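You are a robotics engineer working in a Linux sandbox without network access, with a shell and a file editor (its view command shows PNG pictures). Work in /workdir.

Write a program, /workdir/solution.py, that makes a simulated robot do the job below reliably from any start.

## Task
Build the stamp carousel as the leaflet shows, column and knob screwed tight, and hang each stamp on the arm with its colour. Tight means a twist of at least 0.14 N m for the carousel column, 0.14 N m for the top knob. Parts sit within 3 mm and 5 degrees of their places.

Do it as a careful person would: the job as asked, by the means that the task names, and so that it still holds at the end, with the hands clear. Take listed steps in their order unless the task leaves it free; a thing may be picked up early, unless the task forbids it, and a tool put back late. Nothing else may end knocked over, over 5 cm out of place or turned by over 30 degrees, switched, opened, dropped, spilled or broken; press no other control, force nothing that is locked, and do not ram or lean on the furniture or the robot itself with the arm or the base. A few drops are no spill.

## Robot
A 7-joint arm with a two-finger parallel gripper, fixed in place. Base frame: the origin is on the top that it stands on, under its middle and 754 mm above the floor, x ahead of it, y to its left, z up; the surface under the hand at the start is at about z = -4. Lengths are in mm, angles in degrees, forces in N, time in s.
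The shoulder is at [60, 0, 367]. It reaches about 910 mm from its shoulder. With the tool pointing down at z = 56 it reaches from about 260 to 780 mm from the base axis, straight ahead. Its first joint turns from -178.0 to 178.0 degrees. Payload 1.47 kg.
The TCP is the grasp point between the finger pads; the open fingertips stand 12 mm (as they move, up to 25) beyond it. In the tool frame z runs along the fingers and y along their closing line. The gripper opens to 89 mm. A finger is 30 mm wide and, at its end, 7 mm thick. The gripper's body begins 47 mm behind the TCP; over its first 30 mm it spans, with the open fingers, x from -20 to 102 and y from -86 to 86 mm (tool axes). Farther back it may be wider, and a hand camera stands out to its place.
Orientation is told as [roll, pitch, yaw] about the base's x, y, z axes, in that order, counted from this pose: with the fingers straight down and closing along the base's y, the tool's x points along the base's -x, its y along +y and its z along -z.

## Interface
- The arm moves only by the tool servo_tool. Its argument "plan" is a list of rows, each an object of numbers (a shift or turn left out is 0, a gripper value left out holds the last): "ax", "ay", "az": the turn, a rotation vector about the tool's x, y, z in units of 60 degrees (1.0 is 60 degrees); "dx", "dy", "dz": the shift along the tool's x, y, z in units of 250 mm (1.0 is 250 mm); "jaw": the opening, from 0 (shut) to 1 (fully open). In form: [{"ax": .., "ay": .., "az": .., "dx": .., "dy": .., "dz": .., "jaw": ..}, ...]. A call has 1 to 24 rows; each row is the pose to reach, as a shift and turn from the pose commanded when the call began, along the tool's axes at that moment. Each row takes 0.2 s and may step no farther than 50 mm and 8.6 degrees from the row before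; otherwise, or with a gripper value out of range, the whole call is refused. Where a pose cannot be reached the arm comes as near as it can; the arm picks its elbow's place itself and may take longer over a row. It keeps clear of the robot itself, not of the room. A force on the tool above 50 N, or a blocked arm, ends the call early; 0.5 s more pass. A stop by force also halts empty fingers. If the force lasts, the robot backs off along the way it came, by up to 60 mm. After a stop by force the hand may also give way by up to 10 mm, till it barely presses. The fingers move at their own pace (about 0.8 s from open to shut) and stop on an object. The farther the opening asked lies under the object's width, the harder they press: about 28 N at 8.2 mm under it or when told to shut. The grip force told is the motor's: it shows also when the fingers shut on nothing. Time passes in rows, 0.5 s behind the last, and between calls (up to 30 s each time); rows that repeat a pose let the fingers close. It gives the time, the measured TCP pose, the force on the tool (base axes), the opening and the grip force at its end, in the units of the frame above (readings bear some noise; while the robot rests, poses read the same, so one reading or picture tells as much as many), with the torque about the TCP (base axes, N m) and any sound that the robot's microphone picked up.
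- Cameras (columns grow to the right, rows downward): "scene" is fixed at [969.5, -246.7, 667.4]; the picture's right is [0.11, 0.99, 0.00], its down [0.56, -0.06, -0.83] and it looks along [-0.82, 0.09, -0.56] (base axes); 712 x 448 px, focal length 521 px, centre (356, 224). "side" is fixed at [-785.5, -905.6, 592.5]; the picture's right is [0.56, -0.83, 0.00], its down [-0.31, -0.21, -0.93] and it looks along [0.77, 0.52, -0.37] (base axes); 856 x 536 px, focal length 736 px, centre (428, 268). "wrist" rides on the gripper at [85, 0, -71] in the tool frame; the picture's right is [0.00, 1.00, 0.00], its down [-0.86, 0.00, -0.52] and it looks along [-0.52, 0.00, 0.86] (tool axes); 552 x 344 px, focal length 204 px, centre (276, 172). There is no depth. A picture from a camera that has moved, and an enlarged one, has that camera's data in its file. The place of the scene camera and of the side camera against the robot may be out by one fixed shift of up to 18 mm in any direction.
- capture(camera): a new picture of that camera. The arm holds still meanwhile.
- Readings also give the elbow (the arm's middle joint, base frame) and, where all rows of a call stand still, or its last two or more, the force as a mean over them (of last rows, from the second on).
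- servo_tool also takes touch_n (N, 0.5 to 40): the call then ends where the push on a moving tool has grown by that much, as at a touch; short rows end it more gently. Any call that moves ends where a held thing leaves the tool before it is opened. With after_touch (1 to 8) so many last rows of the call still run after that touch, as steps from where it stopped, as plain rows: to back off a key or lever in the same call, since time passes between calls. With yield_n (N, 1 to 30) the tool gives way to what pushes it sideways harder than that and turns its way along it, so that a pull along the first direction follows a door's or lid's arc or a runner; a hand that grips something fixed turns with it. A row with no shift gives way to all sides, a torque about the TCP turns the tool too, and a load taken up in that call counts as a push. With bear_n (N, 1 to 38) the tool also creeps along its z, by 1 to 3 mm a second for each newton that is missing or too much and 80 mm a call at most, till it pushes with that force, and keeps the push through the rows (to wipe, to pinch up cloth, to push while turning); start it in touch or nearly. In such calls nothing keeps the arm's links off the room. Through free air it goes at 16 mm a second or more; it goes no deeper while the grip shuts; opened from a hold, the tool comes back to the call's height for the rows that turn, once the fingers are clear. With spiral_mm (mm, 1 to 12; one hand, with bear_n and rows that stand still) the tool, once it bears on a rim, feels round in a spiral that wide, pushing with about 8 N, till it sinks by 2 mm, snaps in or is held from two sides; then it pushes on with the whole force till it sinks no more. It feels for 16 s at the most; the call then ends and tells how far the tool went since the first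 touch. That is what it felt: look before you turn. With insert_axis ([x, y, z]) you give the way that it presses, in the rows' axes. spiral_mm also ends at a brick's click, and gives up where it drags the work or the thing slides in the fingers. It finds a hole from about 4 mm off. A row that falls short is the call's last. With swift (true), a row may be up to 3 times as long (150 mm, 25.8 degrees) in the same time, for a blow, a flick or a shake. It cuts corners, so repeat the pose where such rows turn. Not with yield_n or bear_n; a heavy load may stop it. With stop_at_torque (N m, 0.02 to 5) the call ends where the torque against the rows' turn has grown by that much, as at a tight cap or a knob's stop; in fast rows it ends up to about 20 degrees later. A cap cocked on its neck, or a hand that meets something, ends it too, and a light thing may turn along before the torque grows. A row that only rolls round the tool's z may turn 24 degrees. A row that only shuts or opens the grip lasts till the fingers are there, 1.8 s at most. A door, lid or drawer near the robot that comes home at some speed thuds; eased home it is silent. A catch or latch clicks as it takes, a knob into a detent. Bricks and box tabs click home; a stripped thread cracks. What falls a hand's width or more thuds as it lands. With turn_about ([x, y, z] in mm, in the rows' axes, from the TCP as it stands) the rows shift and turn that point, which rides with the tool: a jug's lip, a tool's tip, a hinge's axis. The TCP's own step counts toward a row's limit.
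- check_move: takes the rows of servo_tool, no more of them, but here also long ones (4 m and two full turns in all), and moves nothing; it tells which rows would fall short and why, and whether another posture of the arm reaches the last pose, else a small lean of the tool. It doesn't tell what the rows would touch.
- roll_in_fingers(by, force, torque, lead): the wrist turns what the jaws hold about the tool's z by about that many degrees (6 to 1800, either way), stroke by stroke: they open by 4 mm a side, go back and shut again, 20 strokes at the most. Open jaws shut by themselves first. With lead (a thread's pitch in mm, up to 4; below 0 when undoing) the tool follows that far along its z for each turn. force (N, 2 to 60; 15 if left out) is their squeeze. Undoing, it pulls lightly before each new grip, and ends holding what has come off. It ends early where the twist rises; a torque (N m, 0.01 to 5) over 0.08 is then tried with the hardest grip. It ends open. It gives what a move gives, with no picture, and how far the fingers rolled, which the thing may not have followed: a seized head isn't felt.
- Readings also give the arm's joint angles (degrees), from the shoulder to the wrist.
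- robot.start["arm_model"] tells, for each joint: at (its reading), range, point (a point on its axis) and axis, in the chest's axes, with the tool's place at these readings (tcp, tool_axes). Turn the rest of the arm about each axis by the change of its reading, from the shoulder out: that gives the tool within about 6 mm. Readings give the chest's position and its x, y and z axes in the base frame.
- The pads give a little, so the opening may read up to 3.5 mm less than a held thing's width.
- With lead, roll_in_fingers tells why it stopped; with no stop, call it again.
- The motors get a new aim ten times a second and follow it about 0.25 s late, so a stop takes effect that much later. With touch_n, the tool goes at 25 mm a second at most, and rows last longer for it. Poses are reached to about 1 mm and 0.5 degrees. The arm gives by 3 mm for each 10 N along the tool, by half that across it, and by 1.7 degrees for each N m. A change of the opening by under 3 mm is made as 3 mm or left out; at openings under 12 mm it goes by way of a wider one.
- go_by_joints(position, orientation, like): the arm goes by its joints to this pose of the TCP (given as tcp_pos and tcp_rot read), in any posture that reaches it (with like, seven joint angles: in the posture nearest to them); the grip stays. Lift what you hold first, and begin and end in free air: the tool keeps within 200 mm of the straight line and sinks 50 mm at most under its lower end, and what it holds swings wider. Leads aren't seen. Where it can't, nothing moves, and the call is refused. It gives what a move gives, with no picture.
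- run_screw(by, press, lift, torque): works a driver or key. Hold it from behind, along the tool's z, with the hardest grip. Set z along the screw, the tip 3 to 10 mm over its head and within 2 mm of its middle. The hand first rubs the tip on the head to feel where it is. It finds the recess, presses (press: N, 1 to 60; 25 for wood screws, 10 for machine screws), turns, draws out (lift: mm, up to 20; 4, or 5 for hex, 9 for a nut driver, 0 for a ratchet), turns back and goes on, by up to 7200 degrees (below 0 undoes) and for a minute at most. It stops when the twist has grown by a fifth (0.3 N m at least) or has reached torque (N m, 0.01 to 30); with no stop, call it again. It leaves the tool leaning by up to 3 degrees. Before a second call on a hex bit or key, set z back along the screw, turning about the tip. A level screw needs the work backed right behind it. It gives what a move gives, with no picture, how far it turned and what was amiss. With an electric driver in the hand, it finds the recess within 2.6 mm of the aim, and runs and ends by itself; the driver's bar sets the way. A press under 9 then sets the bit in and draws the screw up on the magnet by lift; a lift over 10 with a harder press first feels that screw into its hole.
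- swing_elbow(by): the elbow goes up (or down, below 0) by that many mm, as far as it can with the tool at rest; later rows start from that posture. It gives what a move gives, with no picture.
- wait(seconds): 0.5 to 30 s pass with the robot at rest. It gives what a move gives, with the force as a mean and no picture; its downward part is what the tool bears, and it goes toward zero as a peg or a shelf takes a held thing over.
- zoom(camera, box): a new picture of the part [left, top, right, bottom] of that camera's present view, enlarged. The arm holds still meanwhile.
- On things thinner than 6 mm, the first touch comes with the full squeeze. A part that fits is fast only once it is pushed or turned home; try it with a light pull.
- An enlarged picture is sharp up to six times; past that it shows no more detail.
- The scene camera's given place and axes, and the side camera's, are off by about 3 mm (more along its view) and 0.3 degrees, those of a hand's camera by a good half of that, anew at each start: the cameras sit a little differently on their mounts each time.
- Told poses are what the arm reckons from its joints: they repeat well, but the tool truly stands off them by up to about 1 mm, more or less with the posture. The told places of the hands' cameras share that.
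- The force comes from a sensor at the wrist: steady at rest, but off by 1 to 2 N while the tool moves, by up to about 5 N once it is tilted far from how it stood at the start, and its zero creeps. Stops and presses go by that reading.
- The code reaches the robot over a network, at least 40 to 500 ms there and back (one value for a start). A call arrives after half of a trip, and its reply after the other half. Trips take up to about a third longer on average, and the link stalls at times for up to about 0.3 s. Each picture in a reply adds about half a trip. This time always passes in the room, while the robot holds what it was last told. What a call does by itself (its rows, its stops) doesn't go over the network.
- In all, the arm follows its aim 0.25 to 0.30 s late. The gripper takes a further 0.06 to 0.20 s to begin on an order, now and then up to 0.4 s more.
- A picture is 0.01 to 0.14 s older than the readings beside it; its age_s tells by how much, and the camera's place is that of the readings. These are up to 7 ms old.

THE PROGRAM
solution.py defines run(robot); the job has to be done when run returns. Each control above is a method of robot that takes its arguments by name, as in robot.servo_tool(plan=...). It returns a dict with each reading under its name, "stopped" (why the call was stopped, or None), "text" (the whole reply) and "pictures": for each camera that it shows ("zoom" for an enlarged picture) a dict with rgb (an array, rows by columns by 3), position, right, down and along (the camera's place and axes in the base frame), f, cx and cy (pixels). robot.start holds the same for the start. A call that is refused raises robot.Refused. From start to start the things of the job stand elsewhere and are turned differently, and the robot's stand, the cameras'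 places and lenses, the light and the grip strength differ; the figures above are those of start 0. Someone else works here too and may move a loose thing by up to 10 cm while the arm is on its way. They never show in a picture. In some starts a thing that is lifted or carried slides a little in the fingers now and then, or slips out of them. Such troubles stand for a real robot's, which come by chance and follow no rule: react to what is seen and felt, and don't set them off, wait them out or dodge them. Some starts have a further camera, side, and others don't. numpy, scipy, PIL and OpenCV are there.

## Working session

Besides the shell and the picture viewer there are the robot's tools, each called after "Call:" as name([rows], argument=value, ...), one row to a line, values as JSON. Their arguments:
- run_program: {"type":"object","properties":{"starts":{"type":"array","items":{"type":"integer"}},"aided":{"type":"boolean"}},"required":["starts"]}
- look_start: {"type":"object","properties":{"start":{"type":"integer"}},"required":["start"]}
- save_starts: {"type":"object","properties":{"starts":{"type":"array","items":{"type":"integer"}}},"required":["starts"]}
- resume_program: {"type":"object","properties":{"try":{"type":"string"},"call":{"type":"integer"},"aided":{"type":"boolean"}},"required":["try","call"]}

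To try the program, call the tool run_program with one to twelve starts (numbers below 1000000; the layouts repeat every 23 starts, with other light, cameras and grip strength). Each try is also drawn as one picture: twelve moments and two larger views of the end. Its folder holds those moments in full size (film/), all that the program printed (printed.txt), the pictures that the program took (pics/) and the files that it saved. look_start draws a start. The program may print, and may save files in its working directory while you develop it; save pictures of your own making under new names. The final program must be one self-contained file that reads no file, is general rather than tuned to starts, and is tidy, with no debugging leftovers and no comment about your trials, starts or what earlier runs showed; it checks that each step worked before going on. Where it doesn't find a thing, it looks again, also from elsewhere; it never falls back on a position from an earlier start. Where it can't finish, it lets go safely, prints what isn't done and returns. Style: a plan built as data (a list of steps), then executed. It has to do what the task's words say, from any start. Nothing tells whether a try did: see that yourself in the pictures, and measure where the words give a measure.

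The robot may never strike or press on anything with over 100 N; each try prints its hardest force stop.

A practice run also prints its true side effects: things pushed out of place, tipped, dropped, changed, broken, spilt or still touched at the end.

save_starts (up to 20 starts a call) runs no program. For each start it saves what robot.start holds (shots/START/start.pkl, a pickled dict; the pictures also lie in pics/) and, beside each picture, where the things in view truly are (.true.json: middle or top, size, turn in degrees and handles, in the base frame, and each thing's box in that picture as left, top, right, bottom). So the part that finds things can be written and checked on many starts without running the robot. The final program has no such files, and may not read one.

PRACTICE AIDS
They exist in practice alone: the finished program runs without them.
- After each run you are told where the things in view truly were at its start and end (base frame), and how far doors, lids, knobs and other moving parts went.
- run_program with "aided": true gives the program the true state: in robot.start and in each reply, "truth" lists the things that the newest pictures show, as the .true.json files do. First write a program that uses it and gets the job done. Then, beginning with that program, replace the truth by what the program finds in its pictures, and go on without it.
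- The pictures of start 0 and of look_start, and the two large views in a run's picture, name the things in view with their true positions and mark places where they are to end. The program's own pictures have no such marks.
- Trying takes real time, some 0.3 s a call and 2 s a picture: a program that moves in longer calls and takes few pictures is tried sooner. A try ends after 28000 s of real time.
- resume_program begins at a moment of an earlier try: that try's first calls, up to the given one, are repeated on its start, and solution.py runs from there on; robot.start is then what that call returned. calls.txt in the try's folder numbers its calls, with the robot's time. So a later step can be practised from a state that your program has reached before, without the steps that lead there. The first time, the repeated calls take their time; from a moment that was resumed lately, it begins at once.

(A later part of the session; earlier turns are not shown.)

```bash
cd /workdir && cat src/50_*.py src/60_*.py
```

```text
# ---------------------------------------------------------------- finding the parts

# How far a part is apt to be off along and about x, y and z.
STANDING = np.array([3, 3, 0.5, 0.25, 0.25, 3])
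UPRIGHT = np.array([3, 3, 4, 0.25, 0.25, 3])
ANY_WAY = np.array([3, 3, 2, 4, 4, 4])
ON_COLUMN = np.array([2, 2, 0.5, 1.5, 1.5, 15])
IN_FINGERS = np.array([3, 0.4, 4, 0.5, 6, 1.5])

FOUND, SURE, STILL_THERE = 0.66, 0.78, 0.5  # shares of an outline that have to show


@dataclass(frozen=True)
class Sign:
    """A kind of patch in a wide picture, and the shapes that may stand within reach of it."""

    contrast: object  # of an inner against an outer circle
    height: float
    inner: float
    outer: float
    share: float      # of the way round that has the contrast
    reach: float
    shapes: tuple
    floor: float = 0


SIGNS = (Sign(darker, 10, 45, 96, 0.8, 30, (FOOT,)),
         Sign(more_vivid, 35, 8, 24, 0.8, 32, (LARGE_STAMP, SMALL_STAMP)),
         Sign(darker, 14, 8, 26, 0.7, 11, (LARGE_WHEEL, SMALL_WHEEL)),
         Sign(warmer, 12, 17, 56, 0.65, 135, (COLUMN,), BOARD_SIZE[2]),
         Sign(warmer, 12, 17, 56, 0.65, 110, (SPACER,), BOARD_SIZE[2]),
         Sign(darker, 13, 10, 21, 0.9, 14, (KNOB,)))


class Scene:
    """What is known of the parts' places, and the looking that keeps it true."""

    def __init__(self, camera):
        self.camera = camera
        self.parts = {name: Part(name, shape) for name, shape in SHAPES.items()}
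        self.foot = self.parts["foot"]
        self.yaws = {}  # of the wheels on the column
        self.board = np.zeros((0, 3))

    @property
    def level(self):
        """The height of the desk."""
        return -4.0 if self.foot.pose is None else self.foot.pose[2, 3]

    def known(self, but=None):
        return [part for part in self.parts.values()
                if part.quality and part is not but and (self.foot.quality or not part.mounted)]

    def place_of(self, name):
        """Where a part belongs on the carousel as it stands."""
        if name in STACK:
            return raised(self.foot.pose, STACK[name]) @ spin(self.yaws.get(name, 0))
        wheel, angle = FORKS[name]
        return self.place_of(wheel) @ spin(angle) @ pose_at((SHAPES[wheel].seat, 0, ARM_THICKNESS - STAMP_HANGS_AT))

    def move_carousel(self, position):
        """Takes over the foot's place; its height counts only while it stands bare."""
        rise = 0 if self.parts["column"].mounted else position[2] - self.level
        self.foot.pose = pose_at((*position[:2], self.level + rise))
        for part in self.parts.values():
            if part.quality and part is not self.foot:
                part.pose = self.place_of(part.name) if part.mounted else raised(part.pose, rise)

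    def lose(self, part):
        """Marks a part as missing, to be sought first on the desk under its last place."""
        part.pose, part.quality, part.mounted = pose_at((*part.middle[:2], self.level)), 0, False

    def note_board(self):
        """The spacer's peg is in the middle of the board, and the column's lies along it."""
        spacer, column = self.parts["spacer"].middle, self.parts["column"].middle
        length, width, height = BOARD_SIZE
        board = pose_at((*spacer[:2], self.level), bearing(column - spacer) * UP)
        self.board = carry(board, np.r_[grid(span(length / 2, 7.5), span(width / 2, 7.5), [height]),
                                        grid(span(60, 60), [0], height + np.linspace(0, PEG_HEIGHT, 3))])

    def in_view(self, part):
        return self.camera.preview().edges(part.shape, part.pose, self.known(part), 4)[3] > 0.65

    def sight(self, part, play=None, frame=None):
        """Looks at a part where it is thought to be."""
        if play is None:
            play = UPRIGHT if tilt_of(part.pose) < 5 else ANY_WAY
        view, others = self.camera.view(part.cloud[:, None] + sideways(8, 8)), self.known(part)
        sighting = view.locate(part.shape, part.pose, play, others, frame)
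        if part.shape.seat:
            sighting.pose = sighting.pose @ spin(self.colour_turn(view, part.name, sighting.pose, others) or 0)
        return sighting

    def measure(self, part):
        """Takes over where a part is if it shows near its last place; tells whether it did."""
        sighting = self.sight(part)
        if sighting.quality < STILL_THERE:
            return False
        if part is self.foot:
            self.move_carousel(sighting.pose[:3, 3])
        else:
            part.pose = sighting.pose
        return True

    def measure_carousel(self, by):
        """Takes over where the carousel stands from a look at one of its parts; tells whether it showed."""
        sighting = self.sight(by, ON_COLUMN if by.shape.seat else STANDING)
        if sighting.quality < STILL_THERE:
            return False
        if by.shape.seat:
            self.yaws[by.name] = yaw_of(sighting.pose)
        self.move_carousel(carry(sighting.pose, (0, 0, 0 if by.shape.seat else by.shape.height)))
        return True

    def review(self, point, but=None):
        """Checks the loose parts round a point and seeks those that are gone; tells whether all were there."""
        gone = False
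        for part in self.known(but):
            if not part.mounted and norm((part.middle - point)[:2]) < 230 and self.in_view(part):
                sighting = self.sight(part)
                if sighting.quality < STILL_THERE or norm((sighting.pose - part.pose)[:2, 3]) > 8:
                    gone, part.quality = True, 0
        if gone:
            self.glance()
        return not gone

    @staticmethod
    def colour_turn(view, name, pose, others):
        """The turn that puts a wheel's x axis on its first colour; None if its strips don't tell."""
        shape, colours = SHAPES[name], ARM_COLOURS[name]
        strip, others = grid(np.linspace(16, shape.seat - 16, 6), (-2, 0, 2), [4.5]), [Part(name, shape, pose), *others]
        tones = [view.tones_at(carry(pose @ spin(90 * k), strip), others) for k in range(4)]
        seen = {k: np.median(tone, 0) - view.desk_tone for k, tone in enumerate(tones) if len(tone) > 5}
        misfits = np.array([sum(colour_distance(tone, colours[(k - first) % 4]) for k, tone in seen.items())
                            for first in range(4)])
        return 90 * misfits.argmin() if np.diff(np.sort(misfits))[0] > 1 else None

    @staticmethod
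    def stamp_name(view, shape, pose, others):
        head = shape.cloud[shape.cloud[:, 2] > 51] * (0.8, 0.8, 1)
        tones = view.tones_at(carry(pose, head), others) - view.desk_tone
        if len(tones) < len(head) / 2:
            return None
        tone = np.median(tones[more_vivid(tones) >= np.median(more_vivid(tones))], 0)
        return min((name for name in FORKS if SHAPES[name] is shape),
                   key=lambda name: colour_distance(tone, name.split()[0]))

    def glance(self, thorough=False):
        """Looks for the missing parts where they were last seen and at the patches of one wide picture."""
        wide = self.camera.view()
        for sign in SIGNS:
            parts = [part for part in self.parts.values() if part.shape in sign.shapes and not part.quality]
            spots = [part.middle for part in parts if part.pose is not None and self.in_view(part)]
            looks = 8 if thorough else 4
            for spot in [*spots, *wide.spots(sign, self.level)] if parts else ():
                taken = any(norm(wide.pixels(part.cloud) - wide.pixels(spot), axis=1).min() < 7 * wide.scale(spot)
                            for part in self.known())
                if not taken and norm((spot - wide.eye)[:2]) < (560 if thorough else 450):
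                    looks -= not self.examine(sign, np.r_[spot[:2], self.level + sign.floor], thorough)
                if not looks or all(part.quality for part in parts):
                    break

    def examine(self, sign, spot, thorough):
        """Tries the sign's shapes on an enlarged picture of the spot; tells whether one was there."""
        width = sign.reach + max(shape.radius for shape in sign.shapes) + 20 * thorough
        view = self.camera.view(spot + grid((-width, width), (-width, width), (0, sign.shapes[0].height)))
        pitch, others = 1 + sign.reach // 100, self.known()
        shifts = sideways(sign.reach, pitch)
        for part in others:
            shifts = shifts[norm((spot + shifts - part.middle)[:, :2], axis=1) > 21]
        trials = [(shape, (0,)) for shape in sign.shapes]
        trials += [(shape, shape.tilts) for shape in sign.shapes if shape.tilts and (thorough or shape is KNOB)]
        best, best_shape = Sighting(None, FOUND), None
        for shape, tilts in trials if len(shifts) else ():
            if best.quality > SURE and any(tilts):
                break
            rough = view.match(shape, shifted(shape.stances(tilts), spot), shifts, others, pitch)
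            sighting = view.fit(shape, rough, ANY_WAY if any(tilts) else UPRIGHT, others)
            if sighting.quality > best.quality and view.edges(shape, sighting.pose, others, 4)[3] > 0.7:
                best, best_shape = sighting, shape
                if shape is not FOOT:
                    ray = carry(best.pose, shape.middle) - view.eye
                    best.pose = shifted(best.pose, ray * (rough - best.pose)[2, 3] / ray[2])
        return best_shape is not None and self.enter(view, best_shape, best, others)

    def enter(self, view, shape, sighting, others):
        name, turn = next(name for name in SHAPES if SHAPES[name] is shape), 0
        if name in FORKS:
            name = self.stamp_name(view, shape, sighting.pose, others)
        elif shape.seat:
            turn = self.colour_turn(view, name, sighting.pose, others)
        part = self.parts.get(name)
        if part is None or turn is None or part.mounted or part.quality > sighting.quality:
            return False
        if part is self.foot:
            self.move_carousel(sighting.pose[:3, 3])
        else:
            part.pose = sighting.pose @ spin(turn)
        part.quality = sighting.quality
        return True


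# ---------------------------------------------------------------- choosing grips and routes

CRUISE = 315.0        # over the desk: the lowest point of hand and load on the way from place to place
LOOKOUT_HEIGHT = 440.0
RISES = (255, 110)    # the same where they leave the vertical over a place
LEANS = (0, 10, -10, 20, -20, 30, -30, 35, -35, 40, -40, 45, -45, -50, -55)
SWIVELS = (0, 30, -30, 60, -60)
OPENING = 14.0        # how much wider than a part the fingers open
FIRST_TURN = 100.0    # that starts a thread
STROKE = 175.0        # of the wrist between two grips on a thread


def holds_for(shape, lean):
    """Poses of the tool in the frame of the part that it grips, from all round."""
    headings = np.arange(0, 360, 90 if shape.seat else 15)
    shift = shape.grip_shift * np.clip(lean / 35, -1, 1)
    return pose_at(shape.grip_height * UP) @ hand_axes(headings, lean) @ pose_at((-shift, 0, -fingertip(shape.width)))


def way_in(name):
    """The poses by which a part comes to its place, in the frame of that place."""
    if name in FORKS:
        outside = 21 + SHAPES[name].radius
        return pose_at([(outside, 0, 14), (0, 0, 14), (0, 0, 1)])
    if name in THREAD_LENGTH:
        turns = spin(np.linspace(0, -FIRST_TURN, 4)[[0, 0, 1, 2, 3]])
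        return shifted(turns, np.outer(THREAD_LENGTH[name] + np.array([12, 0, 0, 0, 0]), UP))
    return pose_at([(0, 0, COLUMN_TOP - STACK[name] + 10), (0, 0, 0)])


def way_down(grips):
    """The tool's poses by which open fingers come down to these grips."""
    closing = grips[..., :3, 1]
    return np.stack([shifted(grips, 60 * unit(UP - closing * closing[..., 2:])), grips], -3)


@dataclass
class Route:
    """The tool's poses from high over a place down to the work and up again."""

    cost: float = np.inf
    hold: np.ndarray = None
    poses: np.ndarray = None
    joints: np.ndarray = None  # at the first pose


def cheapest(routes):
    return min(routes, key=lambda route: route.cost)


class Planner:
    def __init__(self, start, scene):
        self.chain, self.scene = Chain(start), scene
        self.axis = self.chain.shoulder * (1, 1, 0)
        self.bounds = None
        self.shunned = []  # postures from which the present step has failed
        plate = grid(np.linspace(*PLATE[:, 0], 20), np.linspace(*PLATE[:, 1], 24), PLATE[1:, 2])
        trunk = self.axis + circle(70, np.arange(110, 440, 20)[:, None], np.arange(0, 360, 15)).reshape(-1, 3)
        self.body = np.r_[plate, trunk]

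    def note_bounds(self):
        """The room is known to be free over the ground that the parts and the robot stand on."""
        ground = np.concatenate([self.body, *(part.cloud for part in self.scene.known())])
        self.bounds = ConvexHull(ground[:, :2]).equations

    def lookout(self, azimuth, radius, lean):
        """A high pose to look from."""
        pose = shifted(hand_axes(azimuth, lean), self.axis + circle(radius, LOOKOUT_HEIGHT, azimuth))
        return self.postures(pose[None, None])[0]

    def lookouts_over(self, point):
        way = (point - self.axis)[:2]
        return [self.lookout(np.clip(bearing(way) + aside, -135, 105), np.clip(norm(way), 380, 540), -20)
                for aside in (0, 22, -22)]

    def lookouts(self, parts):
        """Where to look for the parts from, and whether to look thoroughly there."""
        for part in parts:
            if part.pose is not None and not part.quality:
                yield from zip(self.lookouts_over(part.middle), (False, True, True))
        for azimuth in range(-105, 71, 35):
            yield self.lookout(azimuth, 430, -30), False
        for azimuth in range(88, -130, -35):
            yield self.lookout(azimuth, 530, -30), True
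        for azimuth in range(-130, 106, 39):
            yield self.lookout(azimuth, 380, -12), True

    def postures(self, paths):
        """For each path the arm's least awkward way to follow it."""
        goals = np.repeat(paths, len(SWIVELS), 0)
        first, worst = self.chain.solve(goals[:, 0], swivel=np.tile(SWIVELS, len(paths)))
        joints = first.copy()
        for k in range(1, goals.shape[1]):
            left = np.isfinite(worst)
            if left.any():
                joints[left], cost = self.chain.solve(goals[left, k], joints[left])
                worst[left] = np.maximum(worst[left], cost)
        for joints in self.shunned:
            worst += 4 * (abs(first - joints).max(1) < 25)
        picks = worst.reshape(len(paths), -1).argmin(1) + np.arange(len(paths)) * len(SWIVELS)
        return [Route(worst[k], None, goals[k], first[k]) for k in picks]

    def obstacles(self, part, ahead=()):
        """Points on what is in a part's way: the carousel, with the names in ahead on it, and all else."""
        carousel, rest = [np.zeros((0, 3))], [self.body]
        for other in self.scene.known(part):
            cloud = carry(self.scene.place_of(other.name), other.shape.cloud) if other.name in ahead else other.cloud
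            (carousel if other.mounted or other.name in ("foot", *ahead) else rest).append(cloud)
        return np.concatenate(carousel), np.concatenate(rest)

    @staticmethod
    def clearance(poses, boxes, points, limit=20):
        """For each row of poses how near the boxes that ride on them come to the points."""
        nearest = np.full(len(poses), float(limit))
        low, high = boxes[:, 0].min(0) - limit, boxes[:, 1].max(0) + limit
        for k, row in enumerate(poses):
            swept = carry(row, grid(*np.c_[low, high])).reshape(-1, 3)
            local = carry(inv(row), points[np.all((points > swept.min(0)) & (points < swept.max(0)), 1)])
            local = local[np.all((local > low) & (local < high), -1)][:, None]
            nearest[k] = norm(local - np.clip(local, boxes[:, 0], boxes[:, 1]), axis=-1).min(initial=limit)
        return nearest

    def crowding(self, part, holds, paths, obstacles):
        """Grows as the hand and its load come near things or reach out over unknown ground."""
        steps = np.linspace(0, 1, 7)[1:, None, None]
        tools = (paths[:, :-1, None] + steps * np.diff(paths, axis=1)[:, :, None]).reshape(len(paths), -1, 4, 4)
        loads, shape, (carousel, rest) = tools @ inv(holds)[:, None], part.shape, obstacles
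        boxes = np.r_[hand_boxes(shape.width + OPENING), finger_boxes(shape.width)[::4]]
        corners = carry(tools, np.concatenate([grid(*box.T) for box in boxes]))
        heights = corners[..., 2] - self.scene.level
        hand = self.clearance(tools, boxes, np.r_[carousel, rest, self.scene.board])
        load = np.minimum(self.clearance(loads, shape.boxes, rest),
                          self.clearance(np.r_["1", loads[:, :6], loads[:, -6:]], shape.boxes, carousel))
        beyond = np.max(corners[..., :2] @ self.bounds[:, :2].T + self.bounds[:, 2], -1) - 15 - 0.15 * heights
        cost = 8 * (1 - hand / 20) ** 4 + 12 * (1 - load / 20) ** 6 + np.max(beyond * (heights < 290), (1, 2)) / 15
        return np.where((hand > 1.5) & (heights.min((1, 2)) > 1.5), cost, np.inf)

    def routes(self, part, holds, works, ahead=()):
        """A route for each hold, given the tool's poses at the work."""
        obstacles, routes = self.obstacles(part, ahead), [Route() for _ in holds]
        floor = self.scene.level + np.maximum(holds[:, 2, 3], 30)
        for toll, rise in enumerate(RISES):
            above = works[:, [0, -1]].copy()
            above[..., 2, 3] = np.maximum(above[..., 2, 3] + 20, (floor + rise)[:, None])
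            outward = (carry(above, (0, 0, -200)) - self.axis) * (1, 1, 0)
            top = shifted(above, unit(outward) * np.clip(norm(outward, axis=-1, keepdims=True), 380, 530) - outward)
            top[..., 2, 3] = (floor + CRUISE)[:, None]
            paths = np.concatenate([top[:, :1], above[:, :1], works, above[:, 1:], top[:, 1:]], 1)
            left = np.flatnonzero([route.cost > 4 for route in routes])
            costs = self.crowding(part, holds[left], paths[left], obstacles) + 1.5 * toll if len(left) else np.zeros(0)
            left, costs = left[np.isfinite(costs)], costs[np.isfinite(costs)]
            for k, cost, route in zip(left, costs, self.postures(paths[left]) if len(left) else ()):
                routes[k] = cheapest([routes[k], Route(route.cost + cost, holds[k], route.poses, route.joints)])
        return routes

    def to_grip(self, part, holds, ahead=()):
        return self.routes(part, holds, way_down(part.pose @ holds), ahead)

    def to_place(self, part, holds, ahead=()):
        return self.routes(part, holds, self.scene.place_of(part.name) @ way_in(part.name) @ holds[:, None], ahead)

    def over_leans(self, part, routes_for):
        """The best of the routes that holds of any lean have, upright ones first."""
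        best = Route()
        for lean in LEANS:
            toll = abs(lean) / 12
            if best.cost < toll + 2.5:
                break
            route = cheapest(routes_for(holds_for(part.shape, lean)))
            route.cost += toll
            best = cheapest([best, route])
        return best

    def to_fetch(self, part, ahead=()):
        """The best route to a grip with which the part also goes to its place."""
        def routes_for(holds):
            onward = np.array([route.cost for route in self.to_place(part, holds, ahead)])
            if np.isinf(onward.min()):
                return [Route()]
            routes = self.to_grip(part, holds, ahead)
            for route, cost in zip(routes, onward):
                route.cost += cost if part.shape.seat else onward.min()
            return routes
        return self.over_leans(part, routes_for)

    def to_shift(self, part):
        """The best route to a grip by which a part is moved a little."""
        return self.over_leans(part, lambda holds: self.to_grip(part, holds))

    def to_turn(self, part):
        """The best route to turn a part on its thread, at a height that suits the whole thread."""
        holds = holds_for(part.shape, 0)
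        if part.shape is COLUMN:
            holds[:, 2, 3] = COLUMN.height + THREAD_LENGTH["column"] + 2 - PALM
        else:
            holds = raised(holds, -2)
        grips = self.scene.place_of(part.name) @ holds
        strokes = grips[:, None] @ spin(np.linspace(0, STROKE, 7)[1:])
        return cheapest(self.routes(part, holds, np.concatenate([way_down(grips), strokes], 1)))

    def choose_yaw(self):
        """Turns the wheels' places so that wheels and stamps are easiest to bring there."""
        scene, costs = self.scene, {}

        def ahead(name):
            return ORDER[:ORDER.index(name)]

        outward = bearing(scene.foot.middle - self.axis)
        for yaw in outward + np.array([45, 25, 65, 0]):
            scene.yaws = dict.fromkeys(ARM_COLOURS, yaw)
            hangs = [self.over_leans(part, lambda holds: self.to_place(part, holds, ahead(part.name))).cost
                     for part in scene.known() if part.name in FORKS and not part.mounted]
            costs[yaw] = max(hangs, default=0)
            if costs[yaw] < 6:
                break
        best, costs = min(costs, key=costs.get), {}
        for yaw in best + np.arange(0, 360, 90):
            scene.yaws = dict.fromkeys(ARM_COLOURS, yaw)
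            costs[yaw] = sum(self.to_fetch(part, ahead(part.name)).cost for part in scene.known() if part.shape.seat)
        scene.yaws = dict.fromkeys(ARM_COLOURS, min(costs, key=costs.get))
```

```bash
cd /workdir && cat src/70_*.py src/80_*.py dev/hooks.py; cat mk lg sm tb dev/ed.py
```

```text
# ---------------------------------------------------------------- the work

SNUG, TIGHT_ENOUGH, TIGHT = 0.07, 0.17, 0.21  # twists in N m


class Builder:
    """Carries out the steps of the plan. Each one raises Trouble unless it has worked, and may be tried again."""

    def __init__(self, robot):
        self.arm = Arm(robot)
        self.scene = Scene(Camera(self.arm))
        self.planner = Planner(robot.start, self.scene)
        self.load = self.hold = None  # the part in the fingers, and the tool's pose in its frame
        self.route = Route(joints=self.arm.joints)
        self.way_out = [raised(self.arm.pose, max(0, LOOKOUT_HEIGHT - self.arm.pose[2, 3]))]

    # -- moving

    def try_move(self, path, **options):
        arrived = self.arm.follow(path, **options)
        self.track_load()
        return arrived

    def move(self, path, **options):
        if not self.try_move(path, **options):
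            raise Trouble(self.arm.hitch)

    def track_load(self):
        part = self.load
        if part is None:
            return
        part.pose = self.arm.pose @ inv(self.hold)
        if self.arm.gap < 4:
            self.load, place = None, self.scene.place_of(part.name)
            if norm((part.pose - place)[:2, 3]) < 12:
                part.mounted, part.pose = True, place
            else:
                self.scene.lose(part)
            raise Trouble(f"the {part.name} slipped out of the fingers")

    def leave(self):
        """Goes up from the work to travelling height."""
        while path := [pose for pose in self.way_out if pose[2, 3] > self.arm.pose[2, 3] - 4]:
            if self.try_move(path):
                break
            if self.arm.reading["stopped"]:
                raise Trouble(self.arm.hitch)
            self.way_out = path[1:]
        self.way_out = []
        if self.load is None and self.arm.gap < FULL_GAP - 3:
            self.arm.set_gap(FULL_GAP)

    def travel(self, route):
        """Goes to the first pose of a route, in its posture."""
        if np.isinf(route.cost):
            raise Trouble("there is no free way within the arm's reach")
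        self.leave()
        self.route, goal, start = route, route.poses[0], self.arm.joints
        floor = min(goal[2, 3], self.arm.pose[2, 3])
        stages = np.linspace(start, route.joints, 2 + int(abs(route.joints - start)[:6].max() / 60))[1:]
        for joints, pose in zip(stages[:-1], self.planner.chain.forward(stages)[0]):
            self.arm.take_posture(raised(pose, max(0, floor - pose[2, 3])), joints)
            self.track_load()
        arrived = self.arm.take_posture(goal, route.joints)
        self.track_load()
        if not arrived:
            self.move([goal])

    def reach(self, parts, plan_route):
        """Gets over the place of a route that is still free when the hand is there."""
        for _ in range(4):
            self.find(parts)
            self.travel(plan_route())
            if self.scene.review(self.route.poses[3][:3, 3], self.load):
                return
        raise Trouble("things keep changing places")

    def descend(self, part):
        """Goes down the route to the last pose before the work on a part."""
        if not self.arm.can_follow(self.route.poses[1:]):
            raise Trouble("the arm would fall short on its route")
        if self.load is None:
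            self.arm.set_gap(part.shape.width + OPENING)
        self.hold, self.way_out = self.route.hold, list(self.route.poses[2::-1])
        self.move(self.route.poses[1:3])

    # -- looking

    def find(self, parts):
        """Looks for those of the parts that are missing, from one lookout after another."""
        lookouts = self.planner.lookouts(parts)
        while missing := [part.name for part in parts if not part.quality]:
            route, thorough = next(lookouts, (None, None))
            if route is None:
                raise Trouble("not found: " + ", ".join(missing))
            if np.isfinite(route.cost):
                self.travel(route)
                self.scene.glance(thorough)

    def check_hold(self):
        """Sees how the load sits in the fingers."""
        part = self.load
        frame = part.pose @ pose_at(part.shape.grip_height * UP, yaw_of(self.hold @ FINGERS_DOWN) * UP)
        sighting = self.scene.sight(part, IN_FINGERS, frame)
        if sighting.quality < 0.4:
            raise Trouble(f"the {part.name} does not show in the fingers")
        self.hold = inv(sighting.pose) @ sighting.tool

    def check_mounted(self, parts, gauges):
        """Sees where the carousel stands, by the gauges, and that the parts are on it."""
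        scene, lookouts = self.scene, self.planner.lookouts_over(self.scene.foot.middle)
        while True:
            gauges = [gauge for gauge in gauges if not scene.measure_carousel(scene.parts[gauge])]
            parts = [part for part in parts if gauges or not scene.measure(part)]
            if not parts and not gauges:
                return
            if not lookouts:
                break
            self.travel(lookouts.pop())
        scene.lose(scene.foot if gauges else parts[0])
        raise Trouble(f"the {gauges[0] if gauges else parts[0].name} does not show in its place")

    # -- handling

    def shut_on(self, part):
        self.arm.set_gap(0)
        gap = self.arm.gap
        if abs(gap - part.shape.width) > 3.5:
            self.arm.set_gap(part.shape.width + OPENING)
            raise Trouble(f"the fingers shut to {gap} mm, which is not the width of the {part.name}")

    def grip(self, part):
        """Goes down the route and takes a part, with a look at it before each move."""
        self.descend(part)
        if self.scene.measure(part):
            near, grip = way_down(part.pose @ self.hold)
            self.way_out[0] = near
            self.move([near, grip], pace=5, touch_n=6)
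            if self.scene.measure(part) and apart(part.pose @ self.hold, grip)[0] < 5:
                self.shut_on(part)
                self.load = part
                return
        raise Trouble(f"the {part.name} is not where it was")

    def bring(self, part):
        """Fetches a part to the carousel; gives the tool's poses that take it the rest of the way."""
        foot = self.scene.foot
        if self.load is not part:
            self.reach([foot, part], lambda: self.planner.to_fetch(part))
            self.grip(part)
            self.move(self.way_out[:1], pace=10)
        holds = spin([0] if part.shape.seat else np.arange(0, 360, 15)) @ self.hold
        self.reach([foot], lambda: cheapest(self.planner.to_place(part, holds)))
        self.descend(part)
        self.check_hold()
        if part.shape is COLUMN and not self.scene.measure(foot):
            raise Trouble("the foot is not where it was")
        way = self.scene.place_of(part.name) @ way_in(part.name) @ self.hold
        self.move(way[:1], pace=10)
        self.way_out[0] = way[0]
        return way

    def let_go(self):
        """Leaves the load on the carousel and rises to where it can be seen."""
        part, self.load = self.load, None
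        self.arm.set_gap(part.shape.width + OPENING)
        part.mounted, part.pose = True, self.scene.place_of(part.name)
        self.way_out = list(self.route.poses[-2:])
        self.move([raised(self.arm.aim, 65)], pace=20)

    def shift_stamp(self, part, place):
        """Takes a hanging stamp by its head and moves it to a place close by; its wheel follows."""
        self.travel(self.planner.to_shift(part))
        self.grip(part)
        self.try_move([shifted(self.arm.aim, (place - part.pose)[:3, 3] * (1, 1, 0))], pace=1, touch_n=4)
        self.let_go()

    # -- turning

    def swing_back(self, part, start):
        self.arm.set_gap(part.shape.width + OPENING)
        self.arm.roll(30 - (yaw_of(inv(start) @ self.arm.aim) + 30) % 360)
        self.move([start], pace=5)

    def run_down(self, part, start):
        """Turns a part along its thread until it is snug; gives the start of a stroke, centred by feel."""
        for _ in range(int(THREAD_LENGTH[part.name] / THREAD_PITCH * 360 / STROKE) + 4):
            idle = self.arm.force
            self.shut_on(part)
            free = self.arm.roll(STROKE, 8, THREAD_PITCH, stop_at_torque=SNUG)
            start = shifted(start, (self.arm.force - idle) * GIVE * (0.7, 0.7, 0))
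            self.swing_back(part, start)
            if not free:
                return start
        raise Trouble(f"the {part.name} turns without getting snug")

    def wrench(self, part, start):
        """Twists a snug part while bearing down on it, so that the foot stays put; gives the twist reached."""
        self.arm.rest()
        idle_force, idle_twist, twists = self.arm.force, self.arm.twist, [0]
        if part.shape is COLUMN:
            if self.try_move([raised(start, -14)], pace=0.7, touch_n=3):
                raise Trouble("the palm does not meet the column")
            P('LEVEL', self.scene.level, self.arm.pose[2, 3] + PALM - COLUMN_TOP)  #DEV
            self.arm.bear(idle_force + 10 * UP)
        self.shut_on(part)
        for press in np.linspace(17, 30, 10):
            if (self.arm.force - idle_force)[2] < press - 4:
                self.arm.bear(idle_force + press * UP)
            self.arm.roll(3 + 50 * (TIGHT - twists[-1]), 3)
            twists.append(self.arm.twist - idle_twist)
            if twists[-1] >= TIGHT or TIGHT_ENOUGH < twists[-1] <= twists[-2]:
                break
        P('TWIST', np.round(twists, 2))  #DEV
        self.try_move([shifted(self.arm.aim, (self.arm.pose - self.arm.aim)[:3, 3])])
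        self.swing_back(part, start)
        return max(twists)

    # -- the steps

    def survey(self, _):
        self.leave()
        if not self.scene.camera.calibrate():
            self.travel(self.planner.lookout(bearing(self.arm.pose[:3, 3]) - 20, 430, 0))
            raise Trouble("the fingers do not show in the hand camera")
        self.find(list(self.scene.parts.values()))
        self.scene.note_board()
        self.planner.note_bounds()
        self.planner.choose_yaw()

    def start_thread(self, name):
        part = self.scene.parts[name]
        if not part.mounted:
            on_stud = self.bring(part)[1]
            self.arm.rest()
            hanging = self.arm.force[2]
            if self.try_move([raised(on_stud, -5)], pace=1, touch_n=3):
                raise Trouble(f"the {name} met nothing")
            axis = self.scene.place_of(name)
            pressed = raised(on_stud, (self.arm.pose - on_stud)[2, 3] - 1.8)
            self.try_move(axis @ spin(np.linspace(0, -FIRST_TURN, 16)) @ inv(axis) @ pressed)
            seated = raised(self.arm.aim, (self.arm.pose - self.arm.aim)[2, 3])
            self.try_move([raised(seated, 3.5)])
            self.arm.rest()
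            pull = hanging - self.arm.force[2]
            self.try_move([seated])
            P('PULL', pull, 'height', (part.pose - self.scene.place_of(name))[2, 3])  #DEV
            if pull < 2:
                raise Trouble(f"the thread of the {name} has not caught")
            self.let_go()
        self.check_mounted([part], [])

    def tighten(self, name):
        part = self.scene.parts[name]
        self.reach([self.scene.foot], lambda: self.planner.to_turn(part))
        self.descend(part)
        if not self.scene.measure(part):
            raise Trouble(f"the {name} does not show in its place")
        start = self.route.poses[3].copy()
        start[:2, 3] = carry(part.pose, part.shape.height * UP)[:2]
        self.move(way_down(start), pace=5, touch_n=8)
        twist = self.wrench(part, self.run_down(part, start))
        self.move([raised(self.arm.aim, 95 if part.shape is COLUMN else 65)], pace=20)
        self.check_mounted([], [name if part.shape is COLUMN else "small wheel"])
        if twist < TIGHT_ENOUGH:
            raise Trouble(f"the {name} takes a twist of only {twist:.2f} N m")

    def slide_on(self, name):
        part = self.scene.parts[name]
        if not part.mounted:
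            over, seat = self.bring(part)
            self.try_move([raised(over, -24)], pace=1.2, touch_n=4)
            for _ in range(4):
                if self.arm.hitch:
                    self.arm.feel_down()
                self.try_move([raised(self.arm.aim, (seat - self.arm.aim)[2, 3])], pace=4, touch_n=6)
                if self.arm.pose[2, 3] < seat[2, 3] + 3:
                    break
            else:
                raise Trouble(f"the {name} sticks on the column")
            self.let_go()
        self.check_mounted([part], [])
        self.check_mounted([], [name if part.shape.seat else "column"])

    def hang(self, name):
        part, wheel = self.scene.parts[name], FORKS[name][0]
        if not part.mounted:
            _, inside, seat = self.bring(part)
            self.move([inside], pace=3, touch_n=4)
            self.way_out.insert(0, inside)
            self.try_move([seat], pace=2, touch_n=3)
            self.let_go()
        self.check_mounted([part], [wheel])
        place = self.scene.place_of(name)
        P('HUNG', name, (inv(place) @ part.pose)[:3, 3], np.round(list(self.scene.yaws.values()), 1))  #DEV
        if norm((part.pose - place)[:2, 3]) > 2.5:
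            self.shift_stamp(part, place)
            raise Trouble(f"the {name} was off its seat")

    def inspect(self, _):
        """Sees that all stamps still hang and that the wheels' arms lie over each other, and mends that."""
        scene, stamps = self.scene, [self.scene.parts[name] for name in FORKS]
        for stamp in stamps:
            if not stamp.mounted:
                self.hang(stamp.name)
        self.find([scene.foot])
        self.travel(self.planner.lookouts_over(scene.foot.middle)[0])
        self.check_mounted(stamps, list(ARM_COLOURS))
        lag = wrapped(scene.yaws["large wheel"] - scene.yaws["small wheel"])
        P('LAG', lag)  #DEV
        if abs(lag) > 2.5:
            stamp = min((stamp for stamp in stamps if stamp.shape is SMALL_STAMP),
                        key=lambda stamp: self.planner.to_shift(stamp).cost)
            turn = scene.foot.pose @ spin(np.clip(lag, -15, 15)) @ inv(scene.foot.pose)
            self.shift_stamp(stamp, turn @ scene.place_of(stamp.name))
            raise Trouble("the wheels were out of line")

    def withdraw(self):
        self.leave()


# ---------------------------------------------------------------- the plan

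TRIES = 6


@dataclass(frozen=True)
class Step:
    verb: str
    action: object
    name: str


def build_plan():
    """The leaflet's steps in its order, with a look round before and after."""
    plan = [Step("find", Builder.survey, "parts")]
    for name in ORDER:
        if name in THREAD_LENGTH:
            plan += [Step("screw on", Builder.start_thread, name), Step("tighten", Builder.tighten, name)]
        elif name in FORKS:
            plan += [Step("hang", Builder.hang, name)]
        else:
            plan += [Step("slide on", Builder.slide_on, name)]
    return plan + [Step("inspect", Builder.inspect, "carousel")]


def attempt(builder, step):
    """Tries a step until it has worked; gives the last trouble if it never has."""
    builder.planner.shunned = []
    for _ in range(TRIES):
        P('STEP', step.verb, step.name)  #DEV
        try:
            step.action(builder, step.name)
            return None
        except (Trouble, builder.arm.robot.Refused) as error:
            trouble = error
            P('TROUBLE', trouble); print(step.verb, step.name, '-', str(trouble)[:70])  #DEV
            builder.planner.shunned.append(builder.route.joints)
    return trouble


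def run(robot):
    builder, plan = Builder(robot), build_plan()
    for done, step in enumerate(plan):
        if _skip(builder, done): continue  #DEV
        trouble = attempt(builder, step)
        if trouble:
            print(f"Stopped: {trouble}.")
            print("Not done:", "; ".join(f"{step.verb} the {step.name}" for step in plan[done:]))
            break
    builder.withdraw()
import time as _t, pickle as _pk
_L=open('log.txt','w'); _T0=_t.time(); _S={}
np.set_printoptions(precision=2,suppress=True,linewidth=200)
def P(*a): print('%4.0f'%(_t.time()-_T0),*a,file=_L,flush=True)
def _nm(sh): return {LARGE_STAMP:'Lstamp',SMALL_STAMP:'Sstamp'}.get(sh) or next((k for k,v in SHAPES.items() if v is sh),'fingers')
def _ps(p): return '%s tilt %.1f yaw %.1f'%(p[:3,3].round(1),tilt_of(p),yaw_of(p))
def _wrap(cls,name,after=None,before=None):
    f=cls.__dict__[name]; st=isinstance(f,staticmethod); f=getattr(cls,name)
    def g(*a,**k):
        if before: before(*a,**k)
        r=f(*a,**k)
        if after: after(r,*a,**k)
        return r
    setattr(cls,name,staticmethod(g) if st else g)
_N=[0]; _FITS=[]; _ERR=[]
class _Rob:
    def __init__(s,r): s._r=r; s.start=_ST['start'] if _ST else r.start; s.Refused=r.Refused
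    def __getattr__(s,n):
        f=getattr(s._r,n)
        def g(**k):
            _N[0]+=1
            try: r=f(**k)
            except s._r.Refused as e: _N[0]-=1; P('  #%d'%_N[0],n,'REFUSED',str(e)[:150],{a:np.round(b).tolist() for a,b in k.items() if a not in('plan','camera')}); raise
            if r.get('pictures') and 'truth' in r: _S['truth']=r['truth']
            if n=='check_move':
                if 'fall short' in r['text']: P('  #%d'%_N[0],'check',r['text'][:300].replace('\n',' '))
            elif 'tcp_pos' in r:
                P('  #%d'%_N[0],n[:5],'t',r['time'],r['tcp_pos'],'F',r.get('mean force',r['force']),'Tz',r['ft_torque'][2],'gap',r['finger_gap'],np.round(r['joint angles']).astype(int).tolist(),
                  {a:b for a,b in k.items() if a in('touch_n','stop_at_torque','bear_n')} or '',('STOP '+r['stopped'][:140]) if r['stopped'] else '',{a:r[a] for a in r if not a.startswith('stopped') and a not in('stopped','text','time','tcp_pos','tcp_rot','force','ft_torque','finger_gap','gripper_force','joint angles','elbow','chest position','chest axes','pictures','truth','mean force') and 'allow' not in a} or '')
            return r
        return g
def _tr(shape,r):
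    T=[t for t in _S.get('truth',()) if 'centre' in t and {'Lstamp':'stamp','Sstamp':'stamp'}.get(_nm(shape),_nm(shape)) in t['name']]
    if not T: return ''
    m=carry(r.pose,shape.middle); t=min(T,key=lambda t:norm(t['centre']-m))
    _S['tr']='E %s tt %s'%((m-t['centre']).round(1),t.get('tilt'))+(' ty %s'%t['yaw'] if shape.seat else '')
    return _S['tr']
def _fit(r,v,shape,pose,play,others=(),frame=None):
    P('    fit #%d'%_N[0],_nm(shape),'q %.2f'%r.quality,_ps(r.pose),_tr(shape,r))
    _FITS.append((_N[0],_nm(shape),v.tool,inv(v.tool)@v.camera,_S['arm'].gap,pose,play,[(o.name,o.pose) for o in others],frame,r.pose,r.quality,_S.get('tag')))
_wrap(View,'fit',lambda *a,**k:None if _S.get('loc') else _fit(*a,**k))
_wrap(View,'locate',lambda *a,**k:(_S.pop('loc'),_fit(*a,**k)),lambda *a,**k:_S.__setitem__('loc',1))
_wrap(Arm,'servo',lambda r,a,*x,**k:_ERR.append((_N[0],a.aim,a.pose,a.force)))
_wrap(Arm,'take_posture',lambda r,a,g,j:_ERR.append((-_N[0],g,a.pose,a.force)))
_wrap(Arm,'__init__',lambda r,a,rob:_S.__setitem__('arm',a))
_wrap(Scene,'examine',before=lambda s,sign,spot,th:P('   examine',_nm(sign.shapes[0]),spot.round()))
_wrap(Scene,'enter',lambda r,s,v,sh,sg,o:P('   ENTER',r,[p.name for p in s.parts.values() if p.quality==sg.quality]))
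_run=run
def run(robot):
    try: _run(_Rob(robot))
    except Exception:
        import traceback; P(traceback.format_exc()); raise
    finally: _pk.dump(_ERR,open('err.pkl','wb')); _pk.dump(_FITS,open('fits.pkl','wb')); P('END cpu',_t.process_time())
def _route(r,pl,part,*a):
    if not a: P('  route',part.name,'cost %.1f'%r.cost,*(('lean %.0f'%np.degrees(np.arcsin(-r.hold[2,0])),r.joints.round()) if r.cost<99 else ()))
_wrap(Planner,'to_fetch',_route); _wrap(Planner,'to_turn',_route)
_wrap(Builder,'check_hold',lambda r,b:P('HOLD',b.load.name,carry(inv(b.hold),b.load.shape.grip_height*UP)-carry(inv(_S['h']),b.load.shape.grip_height*UP),'turn',turn_of(inv(b.hold)@_S['h']),'q %.2f'%_FITS[-1][10],_S.get('tr','')),lambda b:_S.__setitem__('h',b.hold))
_wrap(Camera,'calibrate',lambda r,c:P('CAL',r,(c.mount-c.told_mount)[:3,3]))

import os as _os
_ST=_pk.load(open('/workdir/runs/'+_RESUME,'rb')) if _RESUME else None
def _skip(b,k):
    sc=b.scene; c=sc.camera
    if k>=_UNTIL: return True
    if _ST and k<_ST['k']: return True
    if _ST and k==_ST['k']:
        for n,(po,q,m) in _ST['parts'].items(): p=sc.parts[n]; p.pose,p.quality,p.mounted=po,q,m
        sc.yaws,sc.board,c.mount,b.planner.bounds,b.way_out,b.arm.aim,b.arm.reading=_ST['rest']; _N[0]=_ST['n']
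    _pk.dump(dict(k=k,n=_N[0],start=b.arm.robot.start,parts={n:(p.pose,p.quality,p.mounted) for n,p in sc.parts.items()},
       rest=(sc.yaws,sc.board,c.mount,b.planner.bounds,b.way_out,b.arm.aim,{a:v for a,v in b.arm.reading.items() if a!='pictures'})),open('s%d.pkl'%k,'wb'))
    P('STATE',k,'call',_N[0])
# mk [resume-state] [until-step]
(cat src/*.py; echo "_RESUME='$1'; _UNTIL=${2:-99}"; cat dev/hooks.py) > solution.py
python -m pyflakes solution.py 2>/dev/null | head; python -m py_compile solution.py
#!/bin/bash
# lg run from-pattern count
sed -n "/$2/,\$p" runs/$1/log.txt | sed "s/  */ /g; s/, /,/g; s/{\"joints allow.*}//; s/stopped in row/row/; s/the force on the tool changed by as much as was as.*/touch/; s/\[ /[/g" | sed "s|^ *[0-9]* ||; s|servo t [0-9.]* ||" | cut -c1-${4:-170} | head -${3:-40}
#!/bin/bash
# sm PREFIX PATTERN [width]: grep all runs with that prefix
for d in runs/$1_*; do echo "== $d $(grep -c . $d/log.txt) $(grep STEP $d/log.txt | tail -1)"; grep -E "$2" $d/log.txt | sed 's/  */ /g; s/\[ /[/g; s/, /,/g; s/stopped in row/row/; s/the force on the tool changed.*/touch/; s/the torque grew.*/torque/; s/; the commanded.*//' | cut -c1-${3:-140}; done
#!/bin/bash
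# tr RUN before after [nth trouble] [width]
n=$(grep -n TROUBLE runs/$1/log.txt | sed -n "${4:-1}p" | cut -d: -f1)
sed -n "$((n-$2)),$((n+$3))p" runs/$1/log.txt | sed 's/  */ /g; s/, /,/g; s/\[ /[/g; s/^ *[0-9]* //; s/servo t [0-9.]* //; s/stopped in row/row/; s/the force on the tool changed.*/touch/; s/Tz [-0-9.]* //' | cut -c1-${5:-125}
def sub(p,*pairs):
    import glob
    p=glob.glob('/workdir/src/%s*'%p)[0] if p[0].isdigit() else p
    s=open(p).read()
    for a,b in zip(pairs[::2],pairs[1::2]):
        if isinstance(a,tuple):
            i=s.index(a[0]); j=s.index(a[1],i+1) if a[1] else len(s); s=s[:i]+b+s[j:]
        else:
            assert s.count(a)==1,(p,a,s.count(a))
            s=s.replace(a,b)
    open(p,'w').write(s)
```

```bash
cd /workdir && ls runs | tail -25; ./sm 021 "TROUBLE" 130; ls dev; ls shots | head -50; df -h . | tail -1
```

```text
013_start11
014_start6
015_start6
016_start6
017_start6
018_start6
019_start6
020_start0
020_start1
020_start2
020_start3
020_start4
020_start5
020_start7
020_start8
021_start10
021_start11
021_start14
021_start16
021_start17
021_start2
021_start22
021_start3
021_start4
021_start9
== runs/021_start10 755 1385 STEP inspect carousel
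 507 TROUBLE the yellow stamp is not where it was
 523 TROUBLE the yellow stamp is not where it was
1385 TROUBLE the wheels were out of line
== runs/021_start11 857 1408 STEP inspect carousel
1052 TROUBLE the knob takes a twist of only 0.04 N m
1340 TROUBLE the wheels were out of line
1375 TROUBLE the wheels were out of line
1408 TROUBLE the wheels were out of line
== runs/021_start14 510  687 STEP slide on spacer
 484 TROUBLE the blue stamp is not where it was
 656 TROUBLE the column does not show in its place
 664 TROUBLE the column does not show in its place
 672 TROUBLE the column does not show in its place
 680 TROUBLE the column does not show in its place
 687 TROUBLE the column does not show in its place
 694 TROUBLE the column does not show in its place
== runs/021_start16 583  908 STEP tighten knob
 326 TROUBLE the arm would fall short on its route
 337 TROUBLE the arm fell short of its goal
 362 TROUBLE the arm fell short of its goal
 377 TROUBLE the arm fell short of its goal
 906 TROUBLE there is no free way within the arm's reach
 907 TROUBLE there is no free way within the arm's reach
 907 TROUBLE there is no free way within the arm's reach
 907 TROUBLE there is no free way within the arm's reach
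 908 TROUBLE there is no free way within the arm's reach
 908 TROUBLE there is no free way within the arm's reach
== runs/021_start17 444  566 STEP screw on knob
 524 TROUBLE there is no free way within the arm's reach
 539 TROUBLE there is no free way within the arm's reach
 554 TROUBLE there is no free way within the arm's reach
 561 TROUBLE there is no free way within the arm's reach
 566 TROUBLE there is no free way within the arm's reach
 572 TROUBLE there is no free way within the arm's reach
== runs/021_start2 502  664 STEP screw on knob
 622 TROUBLE the arm would fall short on its route
 633 TROUBLE the arm would fall short on its route
 643 TROUBLE the arm would fall short on its route
 653 TROUBLE the arm would fall short on its route
 664 TROUBLE the arm would fall short on its route
 673 TROUBLE the arm would fall short on its route
== runs/021_start22 808 1286 STEP inspect carousel
 590 TROUBLE the green stamp was off its seat
 685 TROUBLE the red stamp was off its seat
1286 TROUBLE the wheels were out of line
== runs/021_start3 688 1174 STEP inspect carousel
== runs/021_start4 631  898 STEP hang teal stamp
 300 TROUBLE the yellow stamp is not where it was
 897 TROUBLE row 11: touch
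 898 TROUBLE there is no free way within the arm's reach
 898 TROUBLE there is no free way within the arm's reach
 898 TROUBLE there is no free way within the arm's reach
 898 TROUBLE there is no free way within the arm's reach
 898 TROUBLE there is no free way within the arm's reach
== runs/021_start9 393  858 STEP hang green stamp
 815 TROUBLE the green stamp slipped out of the fingers
 838 TROUBLE there is no free way within the arm's reach
 844 TROUBLE there is no free way within the arm's reach
 851 TROUBLE there is no free way within the arm's reach
 858 TROUBLE there is no free way within the arm's reach
 864 TROUBLE there is no free way within the arm's reach
a.png
b.png
base0.py
cal.pkl
col.pkl
ed.py
exp1.py
exp2.py
exp3.py
exp4.py
exp5.py
exp6.py
exp7.py
exp8.py
hooks.py
k1.pkl
k1.py
k2.py
kin0.py
o1.txt
o2.txt
p1.py
p2.py
scene_0.png
scene_12.png
sheet.py
show.py
side_0.png
side_12.png
st.py
t1.py
t10.py
t11.py
t12.py
t2.py
t20.py
t3.py
t4.py
t5.py
t6.py
t7.py
t8.py
t9.py
t_cal.py
util.py
v.py
wrist_0.png
wrist_12.png
0
1
10
11
12
13
14
15
16
17
18
19
2
20
21
22
3
4
5
6
7
8
9
/dev/vda        252G  4.1G   78G   5% /
```

```bash
cd /workdir && cat dev/p1.py dev/show.py dev/k2.py
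```

```text
from v import *
from util import truth
ORDER=['column','large wheel','yellow stamp','green stamp','blue stamp','red stamp','spacer','small wheel','knob','white stamp','teal stamp','purple stamp','orange stamp']
def world(i):
    st=pickle.load(open(f'/workdir/shots/{i}/start.pkl','rb')); sc=Scene(None)
    for t in truth(i):
        if 'size' not in t or not shape_of(t): continue
        c=[p for p in sc.parts.values() if p.shape is shape_of(t) and not p.quality]
        if c: c[0].pose=pose_of(t); c[0].quality=1
    sc.foot.pose=pose_at(sc.foot.pose[:3,3])
    if sc.parts['spacer'].quality and sc.parts['column'].quality: sc.note_board()
    pl=Planner(st,sc); pl.note_bounds(); return sc,pl
def lean_of(h): return round(float(np.degrees(np.arcsin(-h[2,0]))))
if __name__=='__main__':
  for i in map(int,sys.argv[1:]):
    sc,pl=world(i); t0=time.time(); d=sc.foot.middle-pl.axis
    pl.choose_yaw(); row=["yaw %d %.0fs"%((sc.yaws["large wheel"]-bearing(d)+.1)%90,time.time()-t0)]
    for n in ORDER:
        p=sc.parts[n]
        if p.quality:
            r=pl.to_fetch(p)
            row.append('%s %.0f/%d'%(n[:3],r.cost,lean_of(r.hold)) if r.cost<99 else n[:3]+' XX')
        p.quality=1; p.mounted=True; p.pose=sc.place_of(n)
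        if n in THREAD_LENGTH: row.append('T%.0f'%pl.to_turn(p).cost)
    print(i,'r%.0f az%.0f'%(norm(d[:2]),bearing(d)),' '.join(row),'%.0fs'%(time.time()-t0),flush=True)
"""show.py run N[:k] ... : overlay the fits made on picture N"""
from v import *
from util import load
def views(run):
    for f in pickle.load(open(run+'/fits.pkl','rb')): yield f
SH={'Lstamp':LARGE_STAMP,'Sstamp':SMALL_STAMP,'fingers':OpenFingers(),**SHAPES}
def pic_of(run,n):
    calls=[int(l.split()[0]) for l in open(run+'/calls.txt') if 'zoom' in l or 'capture' in l]
    files=sorted((f for f in glob.glob(run+'/pics/*.png') if '/000_' not in f),key=lambda f:int(f.split('/')[-1].split('_')[0]))
    return files[calls.index(n)]
def view_of(run,f):
    pic=load(pic_of(run,f[0])); return View(pic,f[2],f[3],finger_boxes(f[4]) if f[1]!='fingers' else ())
def others_of(f): return [Part(n,SHAPES[n],p) for n,p in f[7]]
if __name__=='__main__':
    ims=[];lab=[]
    for a in sys.argv[1:]:
        if 'start' in a: run='/workdir/runs/'+a; F=list(views(run)); continue
        n,_,k=a.partition(':'); c=[f for f in F if f[0]==int(n)]
        if not c: ims.append(cv2.imread(pic_of(run,int(n)))); lab.append(n); continue
        f=c[int(k)] if k else max(c,key=lambda f:f[10])
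        v=view_of(run,f); v.image=255*(v.image/255)**.75
        ims.append(cv2.resize(draw(v,SH[f[1]],f[9],None,others_of(f),up=2),None,fx=.5,fy=.5,interpolation=cv2.INTER_AREA)); lab.append(f'{n} {f[1]} {f[10]:.2f}')
    sheet(ims,'/workdir/dev/a.png',min(3,len(ims)),None,lab)
from v import *
import re
st=pickle.load(open('/workdir/shots/0/start.pkl','rb')); ch=Chain(st); F=[];B=[]
for f in sorted(glob.glob('/workdir/runs/0[12]*/log.txt')):
    for l in open(f):
        m=re.search(r'#(\d+) (\w+) t ([\d.]+) .* gap \S+ \[(.*?)\]',l)
        if m: (B if "robot's body" in l else F).append(eval(m[4]))
F=np.unique(np.array(F,float),axis=0);B=np.array(B,float)
def feat(J):
    T,p,a=ch.forward(J); e,w=p[:,3],p[:,4]; h=e+30*(unit(w-e)-a[:,3])
    s=ch.shoulder[:2]
    return np.c_[length_to_segment(POLE,s,h[:,:2]),length_to_segment(POLE,s,e[:,:2]),length_to_segment(POLE,s,p[:,2,:2]),length_to_segment(POLE,e[:,:2],w[:,:2]),e,a[:,3]*10]
np.set_printoptions(precision=0)
print(np.c_[B,feat(B)].astype(int))
f=feat(F); seen=set()
for i in np.argsort(f[:,1]):
    k=tuple(F[i,:4]//15)
    if k in seen: continue
    seen.add(k); print(np.r_[F[i],f[i]].astype(int))
    if len(seen)>17: break
print(ch.forward(np.zeros((1,7)))[1][0].round())
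```

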